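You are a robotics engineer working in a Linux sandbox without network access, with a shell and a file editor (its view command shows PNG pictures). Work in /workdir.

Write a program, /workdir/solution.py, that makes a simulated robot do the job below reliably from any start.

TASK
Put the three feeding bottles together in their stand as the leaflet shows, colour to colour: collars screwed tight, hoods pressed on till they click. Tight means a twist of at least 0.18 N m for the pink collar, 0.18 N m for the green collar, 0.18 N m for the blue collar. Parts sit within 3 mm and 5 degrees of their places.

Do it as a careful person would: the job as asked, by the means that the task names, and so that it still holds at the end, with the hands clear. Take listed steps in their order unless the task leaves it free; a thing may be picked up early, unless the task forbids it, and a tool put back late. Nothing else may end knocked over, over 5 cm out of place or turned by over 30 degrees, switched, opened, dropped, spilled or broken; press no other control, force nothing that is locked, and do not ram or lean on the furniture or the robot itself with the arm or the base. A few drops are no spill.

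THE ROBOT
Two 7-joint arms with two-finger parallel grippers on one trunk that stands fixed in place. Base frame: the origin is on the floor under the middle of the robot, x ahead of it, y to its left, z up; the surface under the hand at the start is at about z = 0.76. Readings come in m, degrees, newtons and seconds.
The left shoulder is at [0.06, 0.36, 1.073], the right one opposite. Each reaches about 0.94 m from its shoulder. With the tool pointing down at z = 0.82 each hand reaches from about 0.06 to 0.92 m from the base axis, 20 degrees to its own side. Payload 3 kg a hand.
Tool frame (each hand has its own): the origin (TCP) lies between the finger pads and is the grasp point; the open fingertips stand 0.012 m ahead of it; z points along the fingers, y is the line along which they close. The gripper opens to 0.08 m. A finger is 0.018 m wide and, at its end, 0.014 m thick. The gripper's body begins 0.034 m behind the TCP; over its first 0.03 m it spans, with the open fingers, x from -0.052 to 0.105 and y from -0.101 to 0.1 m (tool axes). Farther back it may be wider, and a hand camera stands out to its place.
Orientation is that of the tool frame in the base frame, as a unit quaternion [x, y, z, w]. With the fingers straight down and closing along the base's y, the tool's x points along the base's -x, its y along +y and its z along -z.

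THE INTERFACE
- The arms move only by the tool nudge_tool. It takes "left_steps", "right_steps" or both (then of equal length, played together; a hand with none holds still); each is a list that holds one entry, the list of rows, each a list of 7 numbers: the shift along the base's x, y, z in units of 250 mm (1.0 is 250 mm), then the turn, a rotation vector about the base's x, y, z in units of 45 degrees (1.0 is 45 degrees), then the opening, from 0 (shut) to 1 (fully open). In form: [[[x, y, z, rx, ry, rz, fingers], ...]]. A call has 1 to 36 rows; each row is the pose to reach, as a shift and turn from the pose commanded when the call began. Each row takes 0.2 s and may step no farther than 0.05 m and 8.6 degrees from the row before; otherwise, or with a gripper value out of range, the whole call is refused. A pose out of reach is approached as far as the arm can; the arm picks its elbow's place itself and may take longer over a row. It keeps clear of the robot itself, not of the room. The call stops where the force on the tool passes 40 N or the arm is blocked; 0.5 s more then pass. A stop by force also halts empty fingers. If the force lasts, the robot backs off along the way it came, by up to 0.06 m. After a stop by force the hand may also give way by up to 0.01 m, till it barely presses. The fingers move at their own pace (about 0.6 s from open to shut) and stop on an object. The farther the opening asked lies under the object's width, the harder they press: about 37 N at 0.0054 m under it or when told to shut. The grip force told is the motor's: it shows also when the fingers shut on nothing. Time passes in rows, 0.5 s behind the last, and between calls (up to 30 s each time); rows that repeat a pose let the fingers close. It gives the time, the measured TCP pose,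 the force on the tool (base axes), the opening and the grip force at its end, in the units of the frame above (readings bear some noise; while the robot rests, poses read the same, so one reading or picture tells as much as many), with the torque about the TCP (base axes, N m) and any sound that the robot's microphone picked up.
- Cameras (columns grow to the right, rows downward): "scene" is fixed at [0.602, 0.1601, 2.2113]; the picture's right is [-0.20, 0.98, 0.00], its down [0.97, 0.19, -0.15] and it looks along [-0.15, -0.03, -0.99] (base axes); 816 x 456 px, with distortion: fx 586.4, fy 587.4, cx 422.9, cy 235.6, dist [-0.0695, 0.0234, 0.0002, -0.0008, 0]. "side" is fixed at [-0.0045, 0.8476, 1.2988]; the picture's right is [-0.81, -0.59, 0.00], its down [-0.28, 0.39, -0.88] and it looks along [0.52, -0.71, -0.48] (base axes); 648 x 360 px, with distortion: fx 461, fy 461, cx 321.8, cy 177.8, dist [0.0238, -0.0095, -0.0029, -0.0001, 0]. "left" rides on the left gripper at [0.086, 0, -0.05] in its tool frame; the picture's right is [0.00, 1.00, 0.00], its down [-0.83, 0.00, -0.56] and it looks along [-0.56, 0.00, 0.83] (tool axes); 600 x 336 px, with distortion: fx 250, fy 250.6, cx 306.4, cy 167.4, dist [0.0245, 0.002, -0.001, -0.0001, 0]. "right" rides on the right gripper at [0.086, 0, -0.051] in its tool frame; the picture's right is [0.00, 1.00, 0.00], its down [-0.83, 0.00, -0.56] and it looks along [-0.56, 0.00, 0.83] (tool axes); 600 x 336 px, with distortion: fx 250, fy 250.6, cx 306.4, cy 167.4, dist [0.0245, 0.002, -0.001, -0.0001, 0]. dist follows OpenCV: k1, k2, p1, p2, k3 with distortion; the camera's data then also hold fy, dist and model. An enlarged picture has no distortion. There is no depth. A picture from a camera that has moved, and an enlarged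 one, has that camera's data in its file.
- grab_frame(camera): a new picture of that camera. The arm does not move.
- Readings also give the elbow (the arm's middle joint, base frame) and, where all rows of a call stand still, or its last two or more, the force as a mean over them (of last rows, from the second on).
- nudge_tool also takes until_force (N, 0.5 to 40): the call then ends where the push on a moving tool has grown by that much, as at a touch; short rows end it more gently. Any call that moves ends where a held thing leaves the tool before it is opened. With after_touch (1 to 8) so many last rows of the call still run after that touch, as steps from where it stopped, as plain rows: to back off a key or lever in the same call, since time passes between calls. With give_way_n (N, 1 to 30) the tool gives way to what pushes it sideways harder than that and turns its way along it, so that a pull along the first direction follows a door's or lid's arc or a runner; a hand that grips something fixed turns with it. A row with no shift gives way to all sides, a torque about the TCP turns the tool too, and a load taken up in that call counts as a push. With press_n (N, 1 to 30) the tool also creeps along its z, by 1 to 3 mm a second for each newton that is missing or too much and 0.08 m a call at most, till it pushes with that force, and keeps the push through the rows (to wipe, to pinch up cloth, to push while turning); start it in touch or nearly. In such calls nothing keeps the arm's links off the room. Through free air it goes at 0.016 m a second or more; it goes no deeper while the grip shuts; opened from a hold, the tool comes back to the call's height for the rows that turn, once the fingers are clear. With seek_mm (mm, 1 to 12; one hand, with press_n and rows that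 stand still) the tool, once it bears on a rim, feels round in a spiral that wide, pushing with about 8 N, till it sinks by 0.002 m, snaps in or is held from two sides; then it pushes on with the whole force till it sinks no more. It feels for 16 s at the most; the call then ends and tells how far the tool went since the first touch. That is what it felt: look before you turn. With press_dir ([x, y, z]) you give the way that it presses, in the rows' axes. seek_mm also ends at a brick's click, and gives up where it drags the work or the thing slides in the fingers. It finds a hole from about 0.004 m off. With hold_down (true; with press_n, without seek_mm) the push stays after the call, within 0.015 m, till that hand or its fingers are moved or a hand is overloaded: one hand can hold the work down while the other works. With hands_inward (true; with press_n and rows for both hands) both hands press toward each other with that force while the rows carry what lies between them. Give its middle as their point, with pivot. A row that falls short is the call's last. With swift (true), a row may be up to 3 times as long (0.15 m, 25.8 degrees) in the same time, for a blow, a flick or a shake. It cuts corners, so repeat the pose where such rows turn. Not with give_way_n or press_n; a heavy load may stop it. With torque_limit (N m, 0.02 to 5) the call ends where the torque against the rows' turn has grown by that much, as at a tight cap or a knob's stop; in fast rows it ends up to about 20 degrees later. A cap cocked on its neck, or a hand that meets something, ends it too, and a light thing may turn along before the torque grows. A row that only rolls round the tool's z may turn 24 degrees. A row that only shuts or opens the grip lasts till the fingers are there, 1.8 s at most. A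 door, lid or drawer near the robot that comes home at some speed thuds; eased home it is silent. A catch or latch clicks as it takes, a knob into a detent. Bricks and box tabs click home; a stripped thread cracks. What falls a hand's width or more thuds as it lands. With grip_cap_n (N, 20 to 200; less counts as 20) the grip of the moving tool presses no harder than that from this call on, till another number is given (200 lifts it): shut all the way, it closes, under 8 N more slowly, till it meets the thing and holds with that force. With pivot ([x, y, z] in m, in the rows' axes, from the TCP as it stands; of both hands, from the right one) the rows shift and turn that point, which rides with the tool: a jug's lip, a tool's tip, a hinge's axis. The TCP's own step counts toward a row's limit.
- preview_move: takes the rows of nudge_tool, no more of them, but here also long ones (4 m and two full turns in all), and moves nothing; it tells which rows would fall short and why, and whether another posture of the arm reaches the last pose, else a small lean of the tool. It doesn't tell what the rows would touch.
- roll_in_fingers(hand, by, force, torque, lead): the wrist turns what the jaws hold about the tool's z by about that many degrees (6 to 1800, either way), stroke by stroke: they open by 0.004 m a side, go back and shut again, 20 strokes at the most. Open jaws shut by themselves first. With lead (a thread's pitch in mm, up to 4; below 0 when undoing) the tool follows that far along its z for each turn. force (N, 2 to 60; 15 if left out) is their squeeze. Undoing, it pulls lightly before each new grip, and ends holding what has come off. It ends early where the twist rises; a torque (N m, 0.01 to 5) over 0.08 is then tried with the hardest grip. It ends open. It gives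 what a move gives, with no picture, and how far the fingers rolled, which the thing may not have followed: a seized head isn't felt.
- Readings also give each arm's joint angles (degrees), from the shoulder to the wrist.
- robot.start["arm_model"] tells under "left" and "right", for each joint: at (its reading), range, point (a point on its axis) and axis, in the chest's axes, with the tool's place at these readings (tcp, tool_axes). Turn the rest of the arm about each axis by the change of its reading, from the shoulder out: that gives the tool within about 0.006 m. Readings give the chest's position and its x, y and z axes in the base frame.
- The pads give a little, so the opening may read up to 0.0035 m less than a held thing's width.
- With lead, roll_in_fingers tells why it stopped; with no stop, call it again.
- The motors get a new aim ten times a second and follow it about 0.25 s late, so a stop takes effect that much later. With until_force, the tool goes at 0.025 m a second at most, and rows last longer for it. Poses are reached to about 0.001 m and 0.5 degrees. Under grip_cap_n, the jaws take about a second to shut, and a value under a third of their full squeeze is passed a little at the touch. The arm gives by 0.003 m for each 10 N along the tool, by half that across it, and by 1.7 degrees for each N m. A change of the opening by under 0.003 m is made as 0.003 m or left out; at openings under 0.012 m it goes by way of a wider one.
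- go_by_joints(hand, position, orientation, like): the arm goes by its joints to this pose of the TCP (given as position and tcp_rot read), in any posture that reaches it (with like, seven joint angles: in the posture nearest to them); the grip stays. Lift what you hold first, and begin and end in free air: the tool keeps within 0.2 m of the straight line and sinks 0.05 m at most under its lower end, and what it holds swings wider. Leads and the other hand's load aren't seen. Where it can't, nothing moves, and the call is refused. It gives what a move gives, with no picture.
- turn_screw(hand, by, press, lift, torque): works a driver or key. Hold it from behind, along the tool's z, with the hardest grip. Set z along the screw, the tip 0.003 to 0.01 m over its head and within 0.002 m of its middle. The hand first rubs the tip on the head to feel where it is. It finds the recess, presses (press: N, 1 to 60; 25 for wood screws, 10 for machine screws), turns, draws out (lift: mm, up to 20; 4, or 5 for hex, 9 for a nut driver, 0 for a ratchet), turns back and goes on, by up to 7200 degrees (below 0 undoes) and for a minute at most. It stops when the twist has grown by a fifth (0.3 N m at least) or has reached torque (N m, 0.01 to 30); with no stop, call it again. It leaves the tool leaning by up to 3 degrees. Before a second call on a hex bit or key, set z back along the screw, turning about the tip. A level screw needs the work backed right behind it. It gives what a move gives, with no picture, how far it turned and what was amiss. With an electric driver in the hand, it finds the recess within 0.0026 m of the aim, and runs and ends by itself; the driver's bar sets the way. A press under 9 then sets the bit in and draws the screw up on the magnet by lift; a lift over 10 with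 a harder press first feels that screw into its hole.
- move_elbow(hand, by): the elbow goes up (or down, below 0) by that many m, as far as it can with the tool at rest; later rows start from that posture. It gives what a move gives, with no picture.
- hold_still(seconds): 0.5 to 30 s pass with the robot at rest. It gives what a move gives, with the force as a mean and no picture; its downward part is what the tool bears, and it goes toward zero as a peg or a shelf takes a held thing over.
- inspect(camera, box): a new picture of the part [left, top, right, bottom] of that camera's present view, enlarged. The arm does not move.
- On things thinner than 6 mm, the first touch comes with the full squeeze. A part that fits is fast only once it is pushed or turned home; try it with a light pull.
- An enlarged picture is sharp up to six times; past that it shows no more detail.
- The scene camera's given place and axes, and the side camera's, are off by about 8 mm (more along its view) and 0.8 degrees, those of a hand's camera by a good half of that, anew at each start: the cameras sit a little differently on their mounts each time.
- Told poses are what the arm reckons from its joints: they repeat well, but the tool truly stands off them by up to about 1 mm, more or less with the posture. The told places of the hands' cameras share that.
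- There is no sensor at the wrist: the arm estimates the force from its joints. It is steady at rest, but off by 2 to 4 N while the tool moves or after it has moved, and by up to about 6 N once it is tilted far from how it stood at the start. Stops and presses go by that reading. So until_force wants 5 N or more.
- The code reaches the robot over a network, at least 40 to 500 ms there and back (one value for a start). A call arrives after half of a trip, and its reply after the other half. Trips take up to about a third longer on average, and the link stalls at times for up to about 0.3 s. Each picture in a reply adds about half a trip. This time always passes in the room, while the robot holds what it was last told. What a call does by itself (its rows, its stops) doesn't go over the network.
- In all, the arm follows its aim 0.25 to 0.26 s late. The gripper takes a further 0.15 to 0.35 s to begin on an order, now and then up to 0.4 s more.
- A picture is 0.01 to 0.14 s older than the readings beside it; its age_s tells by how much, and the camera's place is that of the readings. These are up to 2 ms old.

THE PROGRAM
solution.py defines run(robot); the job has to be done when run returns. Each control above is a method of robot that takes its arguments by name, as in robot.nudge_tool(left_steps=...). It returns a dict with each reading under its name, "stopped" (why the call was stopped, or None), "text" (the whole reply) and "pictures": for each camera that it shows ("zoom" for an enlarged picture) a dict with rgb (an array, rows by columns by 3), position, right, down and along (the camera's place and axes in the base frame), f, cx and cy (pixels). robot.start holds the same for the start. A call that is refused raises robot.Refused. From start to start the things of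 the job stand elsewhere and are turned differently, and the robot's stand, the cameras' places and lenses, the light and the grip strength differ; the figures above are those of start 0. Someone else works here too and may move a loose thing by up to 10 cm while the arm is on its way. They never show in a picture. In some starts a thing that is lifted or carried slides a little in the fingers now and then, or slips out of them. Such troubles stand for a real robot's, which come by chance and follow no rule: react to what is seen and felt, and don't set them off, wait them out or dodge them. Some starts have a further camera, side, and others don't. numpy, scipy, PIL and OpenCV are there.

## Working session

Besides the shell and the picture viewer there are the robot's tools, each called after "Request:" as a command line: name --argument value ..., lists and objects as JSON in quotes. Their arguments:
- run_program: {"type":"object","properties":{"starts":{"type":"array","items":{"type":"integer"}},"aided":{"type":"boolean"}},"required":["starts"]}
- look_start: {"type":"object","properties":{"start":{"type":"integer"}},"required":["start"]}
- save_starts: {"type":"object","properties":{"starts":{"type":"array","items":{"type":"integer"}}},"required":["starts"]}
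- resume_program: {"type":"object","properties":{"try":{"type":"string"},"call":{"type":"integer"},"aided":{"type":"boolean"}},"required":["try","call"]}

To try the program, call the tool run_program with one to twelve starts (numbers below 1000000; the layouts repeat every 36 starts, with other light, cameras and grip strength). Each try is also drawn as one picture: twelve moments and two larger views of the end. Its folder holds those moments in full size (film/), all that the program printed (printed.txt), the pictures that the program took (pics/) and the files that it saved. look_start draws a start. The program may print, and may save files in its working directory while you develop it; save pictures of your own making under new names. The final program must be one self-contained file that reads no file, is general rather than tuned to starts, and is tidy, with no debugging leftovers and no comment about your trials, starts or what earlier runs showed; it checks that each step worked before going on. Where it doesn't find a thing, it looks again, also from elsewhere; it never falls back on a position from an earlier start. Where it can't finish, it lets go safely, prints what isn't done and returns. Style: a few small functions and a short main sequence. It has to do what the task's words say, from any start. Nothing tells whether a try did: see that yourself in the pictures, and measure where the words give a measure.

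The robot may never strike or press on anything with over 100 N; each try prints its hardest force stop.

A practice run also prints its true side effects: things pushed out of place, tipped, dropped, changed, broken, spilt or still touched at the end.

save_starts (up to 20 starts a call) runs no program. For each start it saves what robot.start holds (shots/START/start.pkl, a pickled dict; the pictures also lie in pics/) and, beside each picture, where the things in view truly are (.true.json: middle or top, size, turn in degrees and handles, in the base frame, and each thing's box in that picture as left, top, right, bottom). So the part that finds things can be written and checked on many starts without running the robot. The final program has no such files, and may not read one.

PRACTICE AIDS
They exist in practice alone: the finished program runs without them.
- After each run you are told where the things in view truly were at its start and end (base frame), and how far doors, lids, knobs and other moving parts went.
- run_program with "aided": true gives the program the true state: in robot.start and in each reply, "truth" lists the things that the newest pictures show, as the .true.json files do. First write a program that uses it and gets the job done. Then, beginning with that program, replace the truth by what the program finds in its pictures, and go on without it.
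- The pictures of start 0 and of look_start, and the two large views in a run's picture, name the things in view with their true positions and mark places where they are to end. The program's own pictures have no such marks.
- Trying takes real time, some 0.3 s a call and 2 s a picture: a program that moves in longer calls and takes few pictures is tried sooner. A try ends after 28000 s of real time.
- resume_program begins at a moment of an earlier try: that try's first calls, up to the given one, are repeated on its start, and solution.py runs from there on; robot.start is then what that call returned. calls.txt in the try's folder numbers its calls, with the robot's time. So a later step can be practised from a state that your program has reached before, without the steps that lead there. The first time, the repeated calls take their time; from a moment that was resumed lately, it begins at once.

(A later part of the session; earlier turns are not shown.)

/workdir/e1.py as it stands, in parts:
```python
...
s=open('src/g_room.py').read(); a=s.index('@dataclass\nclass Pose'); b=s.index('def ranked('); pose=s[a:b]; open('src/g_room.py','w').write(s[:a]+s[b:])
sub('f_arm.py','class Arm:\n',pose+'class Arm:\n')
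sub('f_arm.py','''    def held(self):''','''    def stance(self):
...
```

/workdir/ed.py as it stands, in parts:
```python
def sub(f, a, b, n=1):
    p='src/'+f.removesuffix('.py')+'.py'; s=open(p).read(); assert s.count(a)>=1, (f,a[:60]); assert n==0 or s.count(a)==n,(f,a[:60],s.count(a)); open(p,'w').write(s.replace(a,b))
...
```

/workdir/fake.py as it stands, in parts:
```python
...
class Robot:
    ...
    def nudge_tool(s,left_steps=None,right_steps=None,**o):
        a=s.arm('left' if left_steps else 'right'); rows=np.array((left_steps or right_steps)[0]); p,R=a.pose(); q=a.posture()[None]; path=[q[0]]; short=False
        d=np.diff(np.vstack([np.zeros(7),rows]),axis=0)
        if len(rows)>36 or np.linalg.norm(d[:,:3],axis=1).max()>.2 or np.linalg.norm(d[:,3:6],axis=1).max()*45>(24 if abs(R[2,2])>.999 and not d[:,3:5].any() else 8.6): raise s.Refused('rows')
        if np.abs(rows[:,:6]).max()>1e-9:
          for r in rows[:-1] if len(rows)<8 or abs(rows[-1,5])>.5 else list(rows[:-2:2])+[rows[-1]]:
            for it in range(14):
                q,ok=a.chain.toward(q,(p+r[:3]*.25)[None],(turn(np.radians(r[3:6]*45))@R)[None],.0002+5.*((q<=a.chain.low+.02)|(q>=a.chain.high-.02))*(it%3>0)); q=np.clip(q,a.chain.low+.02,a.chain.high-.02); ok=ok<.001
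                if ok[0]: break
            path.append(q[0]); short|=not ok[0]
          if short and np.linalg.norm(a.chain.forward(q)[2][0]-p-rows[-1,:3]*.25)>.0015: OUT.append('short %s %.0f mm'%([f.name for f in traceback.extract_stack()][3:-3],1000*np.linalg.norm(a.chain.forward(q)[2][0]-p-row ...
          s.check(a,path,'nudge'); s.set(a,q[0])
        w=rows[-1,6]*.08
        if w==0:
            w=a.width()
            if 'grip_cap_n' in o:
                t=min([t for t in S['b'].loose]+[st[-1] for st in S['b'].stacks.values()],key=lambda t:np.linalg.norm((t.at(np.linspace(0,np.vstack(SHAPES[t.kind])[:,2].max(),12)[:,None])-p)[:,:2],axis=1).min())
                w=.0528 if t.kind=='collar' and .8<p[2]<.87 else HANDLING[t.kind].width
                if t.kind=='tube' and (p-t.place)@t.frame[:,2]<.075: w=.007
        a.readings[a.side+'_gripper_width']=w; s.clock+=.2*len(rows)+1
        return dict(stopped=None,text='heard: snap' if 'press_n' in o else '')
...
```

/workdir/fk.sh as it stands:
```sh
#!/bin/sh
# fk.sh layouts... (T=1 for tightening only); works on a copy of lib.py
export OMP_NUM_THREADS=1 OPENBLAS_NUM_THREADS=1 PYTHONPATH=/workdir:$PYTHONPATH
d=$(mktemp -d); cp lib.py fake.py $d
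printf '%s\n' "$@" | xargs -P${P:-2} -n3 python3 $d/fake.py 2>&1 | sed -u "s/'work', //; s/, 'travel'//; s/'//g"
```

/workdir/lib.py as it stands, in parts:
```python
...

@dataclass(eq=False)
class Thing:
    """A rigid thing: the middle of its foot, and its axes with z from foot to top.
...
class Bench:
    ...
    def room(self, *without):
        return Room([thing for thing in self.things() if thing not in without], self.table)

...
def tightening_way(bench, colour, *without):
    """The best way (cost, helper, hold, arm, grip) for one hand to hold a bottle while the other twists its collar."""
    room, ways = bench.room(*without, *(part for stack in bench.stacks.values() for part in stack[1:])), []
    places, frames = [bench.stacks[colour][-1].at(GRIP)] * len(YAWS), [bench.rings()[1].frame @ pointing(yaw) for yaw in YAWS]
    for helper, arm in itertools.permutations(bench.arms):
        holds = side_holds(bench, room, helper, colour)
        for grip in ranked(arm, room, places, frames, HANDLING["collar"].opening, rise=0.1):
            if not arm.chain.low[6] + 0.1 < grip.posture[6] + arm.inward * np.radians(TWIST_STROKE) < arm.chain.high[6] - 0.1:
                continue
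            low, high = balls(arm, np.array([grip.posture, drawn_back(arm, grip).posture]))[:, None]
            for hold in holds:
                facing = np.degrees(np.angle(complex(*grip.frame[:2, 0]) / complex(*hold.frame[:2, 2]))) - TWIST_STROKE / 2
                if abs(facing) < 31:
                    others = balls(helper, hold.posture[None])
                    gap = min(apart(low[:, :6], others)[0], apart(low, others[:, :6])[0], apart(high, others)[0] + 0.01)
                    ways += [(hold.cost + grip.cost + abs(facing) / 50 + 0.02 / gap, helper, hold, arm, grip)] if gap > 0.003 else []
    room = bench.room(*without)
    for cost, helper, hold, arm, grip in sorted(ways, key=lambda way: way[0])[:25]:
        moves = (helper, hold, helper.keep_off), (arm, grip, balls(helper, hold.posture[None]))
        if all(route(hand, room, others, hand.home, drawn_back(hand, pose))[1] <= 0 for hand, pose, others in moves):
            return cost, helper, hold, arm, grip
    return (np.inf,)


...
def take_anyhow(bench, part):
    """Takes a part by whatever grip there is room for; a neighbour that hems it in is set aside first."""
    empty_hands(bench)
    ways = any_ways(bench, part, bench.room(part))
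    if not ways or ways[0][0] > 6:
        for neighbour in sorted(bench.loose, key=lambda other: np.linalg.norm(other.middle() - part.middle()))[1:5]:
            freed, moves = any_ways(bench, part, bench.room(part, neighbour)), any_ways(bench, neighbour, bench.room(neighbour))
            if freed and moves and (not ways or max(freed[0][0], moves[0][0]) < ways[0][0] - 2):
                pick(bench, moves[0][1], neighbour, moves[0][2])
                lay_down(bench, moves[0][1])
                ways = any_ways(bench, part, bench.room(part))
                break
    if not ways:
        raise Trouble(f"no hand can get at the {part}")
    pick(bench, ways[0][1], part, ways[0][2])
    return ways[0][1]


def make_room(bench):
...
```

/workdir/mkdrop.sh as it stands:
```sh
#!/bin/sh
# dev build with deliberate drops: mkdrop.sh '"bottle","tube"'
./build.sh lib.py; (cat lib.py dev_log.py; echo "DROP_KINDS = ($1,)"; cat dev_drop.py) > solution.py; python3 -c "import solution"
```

```bash
cd /workdir && python3 - <<'E'
from ed import sub
sub('f_arm.py','@dataclass\nclass Pose','@dataclass(eq=False)\nclass Pose')
sub('i_plan.py',"""    room = bench.room(*without)
    for cost, helper, hold, arm, grip in sorted(ways, key=lambda way: way[0])[:25]:
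""","""    room, ways = bench.room(*without), sorted(ways, key=lambda way: way[0])
    while ways:
        cost, helper, hold, arm, grip = ways[0]
""")
sub('i_plan.py',"""            return cost, helper, hold, arm, grip
    return (np.inf,)""","""            return ways[0]
        ways = [way for way in ways if way[2] is not hold]
    return (np.inf,)""")
sub('i_plan.py',"        cost, helper, hold, arm, grip = ways[0]\n","        _, helper, hold, arm, grip = ways[0]\n")
E
./build.sh lib.py; T=1 ./fk.sh $(seq 0 35) > v/fkT.txt 2>&1 &
sleep 570; cat /workdir/v/fkT.txt
```

```text
0 sim 1885 real 104 [green hood] ho0.4/0.0/0.0 
    Trouble: the fingers get no hold on the blue collar.(5, blue) x6 
    r nudge [recover, withdraw, back_off, slide] room 18 other -26 x1 
    l nudge [recover, withdraw, back_off, slide] room 4 other 200 x3 
    r nudge [recover, withdraw, back_off, slide] room 26 other -17 x1 
    r nudge [recover, withdraw, back_off, slide] room 30 other -7 x1 
    l nudge [recover, withdraw, back_off, slide] room 0 other 209 x2 
    r nudge [recover, withdraw, back_off, slide] room 0 other 182 x1 
    Trouble: the fingers get no hold on the green collar.(5, green) x6 
    l nudge [recover, withdraw, back_off, slide] room 0 other -26 x1 
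    r nudge [recover, withdraw, back_off, slide] room 0 other 159 x2 
    l nudge [recover, withdraw, back_off, slide] room 0 other -17 x1 
    l nudge [recover, withdraw, back_off, slide] room 4 other -3 x2 
    r nudge [recover, withdraw, back_off, slide] room 0 other 146 x4 
    Trouble: the fingers get no hold on the pink collar.(5, pink) x6 
    l nudge [recover, withdraw, back_off, slide] room 0 other -23 x1 
    l nudge [recover, withdraw, back_off, slide] room 0 other -13 x1 
    r nudge [recover, withdraw, back_off, slide] room 4 other 132 x1 
    Not done: the pink bottle lacks its tight collar and all that comes after.(5, pink) x1 
    Not done: the green bottle lacks its tight collar and all that comes after.(5, pink) x1 
    Not done: the blue bottle lacks its tight collar and all that comes after.(5, pink) x1
3 sim 1982 real 141 [green hood, blue hood, green hood, blue hood] ho1.0/0.2/0.5 
    Trouble: the fingers get no hold on the blue collar.(5, blue) x6 
    l nudge [recover, withdraw, back_off, slide] room 19 other -23 x1 
    l nudge [recover, withdraw, back_off, slide] room 27 other -13 x1 
    l nudge [recover, withdraw, back_off, slide] room 33 other -3 x1 
    l nudge [recover, withdraw, back_off, slide] room 40 other -2 x1 
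    l nudge [recover, withdraw, back_off, rise, slide] room 40 other -4 x1 
    Trouble: the fingers get no hold on the green collar.(5, green) x6 
    l nudge [recover, withdraw, back_off, slide] room 0 other -26 x2 
    r nudge [recover, withdraw, back_off, slide] room 0 other 56 x5 
    l nudge [recover, withdraw, back_off, slide] room 0 other -17 x2 
    l nudge [recover, withdraw, back_off, slide] room 4 other -2 x1 
    r nudge [recover, withdraw, back_off, slide] room 0 other 65 x1 
    Trouble: the fingers get no hold on the pink collar.(5, pink) x6 
    r nudge [recover, withdraw, back_off, slide] room 4 other 38 x2 
    l nudge [recover, withdraw, back_off, slide] room 4 other -7 x1 
    r nudge [recover, withdraw, back_off, slide] room 0 other 48 x1 
    Not done: the pink bottle lacks its tight collar and all that comes after.(5, pink) x1 
    Not done: the green bottle lacks its tight collar and all that comes after.(5, pink) x1 
    Not done: the blue bottle lacks its tight collar and all that comes after.(5, pink) x1
1 sim 1842 real 107 [] 
    Trouble: the fingers get no hold on the blue collar.(5, blue) x6 
    r nudge [recover, withdraw, back_off, slide] room 29 other -26 x1 
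    l nudge [recover, withdraw, back_off, slide] room 28 other -17 x1 
    l nudge [recover, withdraw, back_off, slide] room 31 other -3 x1 
    r nudge [recover, withdraw, back_off, slide] room 0 other 156 x1 
    r nudge [recover, withdraw, back_off, slide] room 4 other 145 x1 
    Trouble: the fingers get no hold on the green collar.(5, green) x6 
    l nudge [recover, withdraw, back_off, slide] room 0 other -26 x1 
    r nudge [recover, withdraw, back_off, slide] room 0 other 121 x3 
    l nudge [recover, withdraw, back_off, slide] room 0 other -13 x2 
    r nudge [recover, withdraw, back_off, slide] room 0 other 142 x2 
    l nudge [recover, withdraw, back_off, slide] room 11 other -7 x1 
    r nudge [recover, withdraw, back_off, slide] room 0 other 111 x1 
    Trouble: the fingers get no hold on the pink collar.(5, pink) x6 
    l nudge [recover, withdraw, back_off, slide] room 0 other -23 x1 
    r nudge [recover, withdraw, back_off, slide] room 0 other 114 x1 
    r nudge [recover, withdraw, back_off, slide] room 0 other 117 x5 
    l nudge [recover, withdraw, back_off, slide] room 4 other -3 x1 
    Not done: the pink bottle lacks its tight collar and all that comes after.(5, pink) x1 
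    Not done: the green bottle lacks its tight collar and all that comes after.(5, pink) x1 
    Not done: the blue bottle lacks its tight collar and all that comes after.(5, pink) x1
4 sim 1904 real 140 [green hood, green hood] ho0.4/0.1/0.0 
    Trouble: the fingers get no hold on the blue collar.(5, blue) x6 
    l nudge [recover, withdraw, back_off, slide] room 18 other -26 x1 
    r nudge [recover, withdraw, back_off, slide] room 0 other 53 x4 
    l nudge [recover, withdraw, back_off, slide] room 26 other -17 x1 
    l nudge [recover, withdraw, back_off, slide] room 31 other -7 x1 
    r nudge [recover, withdraw, back_off, slide] room 0 other 63 x1 
    Trouble: the fingers get no hold on the green collar.(5, green) x6 
    l nudge [recover, withdraw, back_off, slide] room 0 other -23 x2 
    r nudge [recover, withdraw, back_off, slide] room 0 other 97 x6 
    l nudge [recover, withdraw, back_off, slide] room 0 other -13 x1 
    l nudge [recover, withdraw, back_off, slide] room 4 other -3 x1 
    Trouble: the fingers get no hold on the pink collar.(5, pink) x6 
    l nudge [recover, withdraw, back_off, slide] room 4 other -13 x1 
    l nudge [recover, withdraw, back_off, slide] room 12 other -7 x1 
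    r nudge [tighten, hold_bottle, glide] room 4 other 389 x1 
    r nudge [tighten, hold_bottle, glide] room 4 other 379 x1 
    r nudge [recover, withdraw, back_off, slide] room 4 other 379 x1 
    r nudge [recover, withdraw, back_off, rise, slide] room 4 other 389 x1 
    Not done: the pink bottle lacks its tight collar and all that comes after.(5, pink) x1 
    Not done: the green bottle lacks its tight collar and all that comes after.(5, pink) x1 
    Not done: the blue bottle lacks its tight collar and all that comes after.(5, pink) x1
2 sim 1914 real 115 [pink hood, blue hood] ho0.3/0.1/0.1 
    Trouble: the fingers get no hold on the blue collar.(5, blue) x6 
    l nudge [recover, withdraw, back_off, slide] room 17 other -26 x1 
    r nudge [recover, withdraw, back_off, slide] room 0 other 167 x2 
    l nudge [recover, withdraw, back_off, slide] room 26 other -17 x1 
    l nudge [recover, withdraw, back_off, slide] room 32 other -3 x1 
    r nudge [recover, withdraw, back_off, slide] room 0 other 177 x2 
    l nudge [recover, withdraw, back_off, slide] room 40 other -4 x1 
    l nudge [recover, withdraw, back_off, rise, slide] room 40 other -6 x1 
    Trouble: the fingers get no hold on the green collar.(5, green) x6 
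    l nudge [recover, withdraw, back_off, slide] room 0 other -26 x1 
    r nudge [recover, withdraw, back_off, slide] room 4 other 145 x3 
    l nudge [recover, withdraw, back_off, slide] room 0 other -17 x1 
    l nudge [recover, withdraw, back_off, slide] room 9 other -7 x1 
    r nudge [recover, withdraw, back_off, slide] room 0 other 154 x3 
    l nudge [recover, withdraw, back_off, slide] room 4 other 7 x1 
    Trouble: the fingers get no hold on the pink collar.(5, pink) x6 
    l nudge [recover, withdraw, back_off, slide] room 0 other -23 x1 
    l nudge [recover, withdraw, back_off, slide] room 0 other -13 x1 
    l nudge [recover, withdraw, back_off, slide] room 4 other -3 x1 
    r nudge [recover, withdraw, back_off, slide] room 0 other 139 x2 
    Not done: the pink bottle lacks its tight collar and all that comes after.(5, pink) x1 
    Not done: the green bottle lacks its tight collar and all that comes after.(5, pink) x1 
    Not done: the blue bottle lacks its tight collar and all that comes after.(5, pink) x1
5 sim 1832 real 109 [] 
    Trouble: the fingers get no hold on the blue collar.(5, blue) x6 
    l nudge [recover, withdraw, back_off, slide] room 16 other -23 x1 
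    l nudge [recover, withdraw, back_off, slide] room 28 other -13 x1 
    l nudge [recover, withdraw, back_off, slide] room 40 other -7 x1 
    l nudge [recover, withdraw, back_off, rise, slide] room 40 other -2 x1 
    l nudge [recover, withdraw, back_off, slide] room 40 other -3 x1 
    l nudge [recover, withdraw, back_off, rise, slide] room 40 other -5 x1 
    Trouble: the fingers get no hold on the green collar.(5, green) x6 
    l nudge [recover, withdraw, back_off, slide] room 0 other -26 x2 
    r nudge [recover, withdraw, back_off, slide] room 4 other 97 x6 
    l nudge [recover, withdraw, back_off, slide] room 0 other -17 x2 
    l nudge [recover, withdraw, back_off, slide] room 4 other -7 x1 
    Trouble: the fingers get no hold on the pink collar.(5, pink) x6 
    r nudge [recover, withdraw, back_off, slide] room 13 other -7 x1 
    r nudge [recover, withdraw, back_off, rise, slide] room 39 other -10 x1 
    r nudge [recover, withdraw, back_off, slide] room 0 other 62 x1 
    Not done: the pink bottle lacks its tight collar and all that comes after.(5, pink) x1 
    Not done: the green bottle lacks its tight collar and all that comes after.(5, pink) x1 
    Not done: the blue bottle lacks its tight collar and all that comes after.(5, pink) x1
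6 sim 1816 real 105 [] 
    Trouble: the fingers get no hold on the blue collar.(5, blue) x6 
    l nudge [recover, withdraw, back_off, slide] room 30 other -26 x1 
    l nudge [recover, withdraw, back_off, slide] room 37 other -17 x1 
    l nudge [recover, withdraw, back_off, slide] room 31 other -7 x1 
    l nudge [recover, withdraw, back_off, rise, slide] room 40 other -9 x1 
    r nudge [recover, withdraw, back_off, slide] room 0 other 128 x6 
    Trouble: the fingers get no hold on the green collar.(5, green) x6 
    l nudge [recover, withdraw, back_off, slide] room 0 other -23 x1 
    l nudge [recover, withdraw, back_off, slide] room 0 other -13 x1 
    l nudge [recover, withdraw, back_off, slide] room 4 other -3 x1 
    r nudge [recover, withdraw, back_off, slide] room 4 other 129 x1 
    Trouble: the fingers get no hold on the pink collar.(5, pink) x6 
    l nudge [recover, withdraw, back_off, slide] room 0 other -27 x1 
    r nudge [recover, withdraw, back_off, slide] room 0 other 99 x5 
    l nudge [recover, withdraw, back_off, slide] room 0 other -17 x1 
    l nudge [recover, withdraw, back_off, slide] room 11 other -7 x1 
    r nudge [recover, withdraw, back_off, slide] room 4 other 107 x1 
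    Not done: the pink bottle lacks its tight collar and all that comes after.(5, pink) x1 
    Not done: the green bottle lacks its tight collar and all that comes after.(5, pink) x1 
    Not done: the blue bottle lacks its tight collar and all that comes after.(5, pink) x1
9 sim 1833 real 94 [] 
    Trouble: the fingers get no hold on the blue collar.(5, blue) x6 
    l nudge [recover, withdraw, back_off, slide] room 14 other -23 x1 
    r nudge [recover, withdraw, back_off, slide] room 0 other 82 x3 
    l nudge [recover, withdraw, back_off, slide] room 23 other -13 x1 
    r nudge [recover, withdraw, back_off, slide] room 40 other -7 x1 
    r nudge [recover, withdraw, back_off, rise, slide] room 40 other -9 x1 
    Trouble: the fingers get no hold on the green collar.(5, green) x6 
    l nudge [recover, withdraw, back_off, slide] room 0 other -26 x2 
    r nudge [recover, withdraw, back_off, slide] room 0 other 117 x4 
    l nudge [recover, withdraw, back_off, slide] room 0 other -17 x2 
    l nudge [recover, withdraw, back_off, slide] room 4 other -3 x1 
    r nudge [recover, withdraw, back_off, slide] room 0 other 126 x2 
    l nudge [recover, withdraw, back_off, slide] room 13 other -0 x1 
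    Trouble: the fingers get no hold on the pink collar.(5, pink) x6 
    r nudge [recover, withdraw, back_off, slide] room 4 other 136 x3 
    l nudge [recover, withdraw, back_off, slide] room 13 other -7 x1 
    l nudge [recover, withdraw, back_off, rise, slide] room 39 other -7 x1 
    r nudge [recover, withdraw, back_off, slide] room 0 other 143 x1 
    Not done: the pink bottle lacks its tight collar and all that comes after.(5, pink) x1 
    Not done: the green bottle lacks its tight collar and all that comes after.(5, pink) x1 
    Not done: the blue bottle lacks its tight collar and all that comes after.(5, pink) x1
7 sim 1896 real 106 [green hood] ho0.4/0.0/0.0 
    Trouble: the fingers get no hold on the blue collar.(5, blue) x6 
    l nudge [recover, withdraw, back_off, slide] room 17 other -26 x1 
    r nudge [recover, withdraw, back_off, slide] room 4 other 145 x4 
    l nudge [recover, withdraw, back_off, slide] room 26 other -17 x1 
    l nudge [recover, withdraw, back_off, slide] room 31 other -7 x1 
    Trouble: the fingers get no hold on the green collar.(5, green) x6 
    l nudge [recover, withdraw, back_off, slide] room 0 other -26 x1 
    r nudge [recover, withdraw, back_off, slide] room 4 other 99 x2 
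    l nudge [recover, withdraw, back_off, slide] room 0 other -13 x2 
    r nudge [recover, withdraw, back_off, slide] room 0 other 110 x3 
    l nudge [recover, withdraw, back_off, slide] room 4 other -3 x2 
    r nudge [recover, withdraw, back_off, slide] room 0 other 109 x1 
    Trouble: the fingers get no hold on the pink collar.(5, pink) x6 
    l nudge [recover, withdraw, back_off, slide] room 0 other -23 x1 
    r nudge [recover, withdraw, back_off, slide] room 4 other 89 x3 
    l nudge [recover, withdraw, back_off, slide] room 12 other -0 x1 
    r nudge [recover, withdraw, back_off, slide] room 4 other 77 x2 
    Not done: the pink bottle lacks its tight collar and all that comes after.(5, pink) x1 
    Not done: the green bottle lacks its tight collar and all that comes after.(5, pink) x1 
    Not done: the blue bottle lacks its tight collar and all that comes after.(5, pink) x1
```

```bash
cd /workdir && pkill -f fake.py; pkill xargs; sed -i "s/w=.0528 if t.kind=='collar' and .8<p\[2\]<.87 else HANDLING\[t.kind\].width/w=(.0528 if p[2]<.87 else .046) if t.kind=='collar' and t not in S['b'].loose else HANDLING[t.kind].width/" fake.py && grep -n "w=(.0528" fake.py | cut -c1-80; T=1 ./fk.sh $(seq 0 35) > v/fkT.txt 2>&1 &
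sleep 575; cut -c1-150 /workdir/v/fkT.txt | head -70
```

```text
51:                w=(.0528 if p[2]<.87 else .046) if t.kind=='collar' and t not
0 sim 222 real 14 []
3 sim 225 real 17 []
1 sim 210 real 13 []
4 sim 225 real 19 []
2 sim 219 real 17 []
5 sim 225 real 17 []
6 sim 213 real 14 []
9 sim 219 real 16 []
7 sim 213 real 16 []
8 sim 201 real 14 []
10 sim 207 real 20 [] 
    r swing [tighten] room 40 other -2 x1 
    r swing [tighten, withdraw, park] room 40 other -1 x1 
    l swing [tighten] room 40 other -3 x1 
    l swing [tighten, withdraw, park] room 40 other -3 x1
12 sim 213 real 15 []
11 sim 219 real 27 []
13 sim 219 real 14 []
14 sim 225 real 18 []
15 sim 186 real 19 []
18 sim 225 real 18 []
16 sim 219 real 18 []
17 sim 228 real 14 []
21 sim 228 real 14 []
22 sim 210 real 13 []
19 sim 207 real 51 []
20 sim 213 real 16 []
23 sim 231 real 31 []
27 sim 213 real 13 []
24 sim 225 real 23 []
28 sim 225 real 16 []
25 sim 225 real 14 []
29 sim 225 real 13 []
26 sim 210 real 13 []
30 sim 216 real 15 []
33 sim 269 real 20 [pink hood] ho0.2/0.3/0.0
31 sim 216 real 12 []
34 sim 225 real 14 []
32 sim 219 real 14 []
35 sim 219 real 15 []
```

```bash
cd /workdir && ./mkdrop.sh '"bottle","tube","teat","collar","collar","hood"' && (P=1 ./fk.sh $(seq 0 35) > v/fkF.txt 2>&1 &) ; cat dev_log.py | head -60
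```

```text
import pickle, time, traceback, sys
LOG, TRACE, STATE = [], [], {}
def _plain(x):
    if isinstance(x, Thing): return dict(vars(x))
    return x
def _state(b):
    return dict(table=b.table, fixtures=[_plain(t) for t in b.fixtures], loose=[_plain(t) for t in b.loose], stacks={c: [_plain(t) for t in s] for c, s in b.stacks.items()},
                mounts=[a.mount.copy() for a in b.arms], woods=[a.wood for a in b.arms], loads=[_plain(a.load) for a in b.arms], swings=[a.swings for a in b.arms], openings=[a.opening for a in b.arms])
def say(*a):
    b = STATE["bench"]; TRACE.append("%4d %6.1f " % (STATE.get("calls", 0), b.arms[0].readings["clock"]) + " ".join(str(np.round(x, 4).tolist()) if isinstance(x, (np.ndarray, float)) else str(x) for x in a))
_init = Bench.__init__
def init(self, robot):
    _init(self, robot); STATE["bench"] = self
Bench.__init__ = init
_look = Arm.look
def look(self, *things):
    v = _look(self, *things); STATE["calls"] = STATE.get("calls", 0) + 1
    LOG.append(dict(side=self.side, pose=self.pose(), q=self.posture(), width=self.width(), load=_plain(self.load), state=_state(STATE["bench"]), call=STATE["calls"],
                    things=[_plain(t) for t in things], who=sys._getframe(1).f_code.co_name, truth=STATE.pop("truth", None)))
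    say("look", len(LOG) - 1, self.side, LOG[-1]["who"]); return v
Arm.look = look
_order = Arm.order
def order(self, control, **kw):
    try:
        return _order(self, control, **kw)
    except self.robot.Refused as e:
        say("REFUSED", str(e)[:100], kw.get("position"), np.round(kw.get("like", 0)).tolist()); STATE["calls"] = STATE.get("calls", 0) - 1
        raise
    finally:
        r = self.readings; STATE["calls"] = STATE.get("calls", 0) + 1
        STATE.setdefault("states", {})[STATE["calls"]] = pickle.dumps(_state(STATE["bench"]))
        f = sys._getframe(1)
        while f.f_code.co_name in ("nudge", "glide", "swing", "travel", "<genexpr>", "slide"): f = f.f_back
        say(" ", self.side[0], f.f_code.co_name, {k: v for k, v in kw.items() if k in ("press_n", "seek_mm", "torque_limit")} or "", self.read("position"), "F", self.read("contact_force"), "Tz", float(self.read("wrist_torque")[2]), float(STATE["bench"].other(self).read("wrist_torque")[2]) if "press_n" in kw else "", "w", self.width(),
            (r["stopped"] or "")[:90], *[l[:150] for l in r["text"].split("\n") if "heard" in l or "seek" in l or "short" in l], "q", self.read("joint angles").round().astype(int).tolist())
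Arm.order = order
_fit = fit
def fit(things, views, freedom=SLIDES, reach=0.008, mount=None):
    out = _fit(things, views, freedom, reach, mount); who = sys._getframe(1).f_code.co_name
    if who not in ("find", "find_stand"):
        say("   fit", who, things[0], "moved", ((out[0].middle() - things[0].middle()) * 1000).round(1), "turned %.1f" % np.degrees(np.arccos(np.clip(out[0].frame[:, 2] @ things[0].frame[:, 2], -1, 1))), "match %.2f" % out[0].match, out[0].middle())
    return out
def _traced(fn):
    def inner(*a, **k):
        say("==", fn.__name__, *[str(x) if not isinstance(x, (Pose, Arm)) else ("cost %.1f open %.3f" % (x.cost, x.opening) if isinstance(x, Pose) else x.side) for x in a if isinstance(x, (str, Thing, Arm, Pose))])
        try: return fn(*a, **k)
        except Trouble as t:
            if not getattr(t, "told", 0): say("!!", t); t.told = 1
            raise
    inner.__name__ = fn.__name__
    return inner
for _n in ("pick", "lay_down", "add", "run_down", "recover", "make_room", "line_up", "lower", "verify", "tighten", "hold_bottle", "straighten", "snap", "hand_over"): globals()[_n] = _traced(globals()[_n])
STEPS = {n: partial(add, *f.args) if isinstance(f, partial) else globals()[f.__name__] for n, f in STEPS.items()}
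def restore(b, s):
    T = lambda d: d and Thing(**{k: np.array(v) if isinstance(v, list) else v for k, v in d.items()})
    b.table = tuple(np.array(x) for x in s["table"]); b.fixtures = [T(d) for d in s["fixtures"]]; b.loose = [T(d) for d in s["loose"]]; b.stacks = {c: [T(d) for d in v] for c, v in s["stacks"].items()}
    for a, m, w, l, o in zip(b.arms, s["mounts"], s["woods"], s["loads"], s["openings"]): a.mount, a.wood, a.load, a.opening = np.array(m), np.float32(w), T(l), o
    for a, l in zip(b.arms, s.get('swings', (0, 0))): a.swings = l
```

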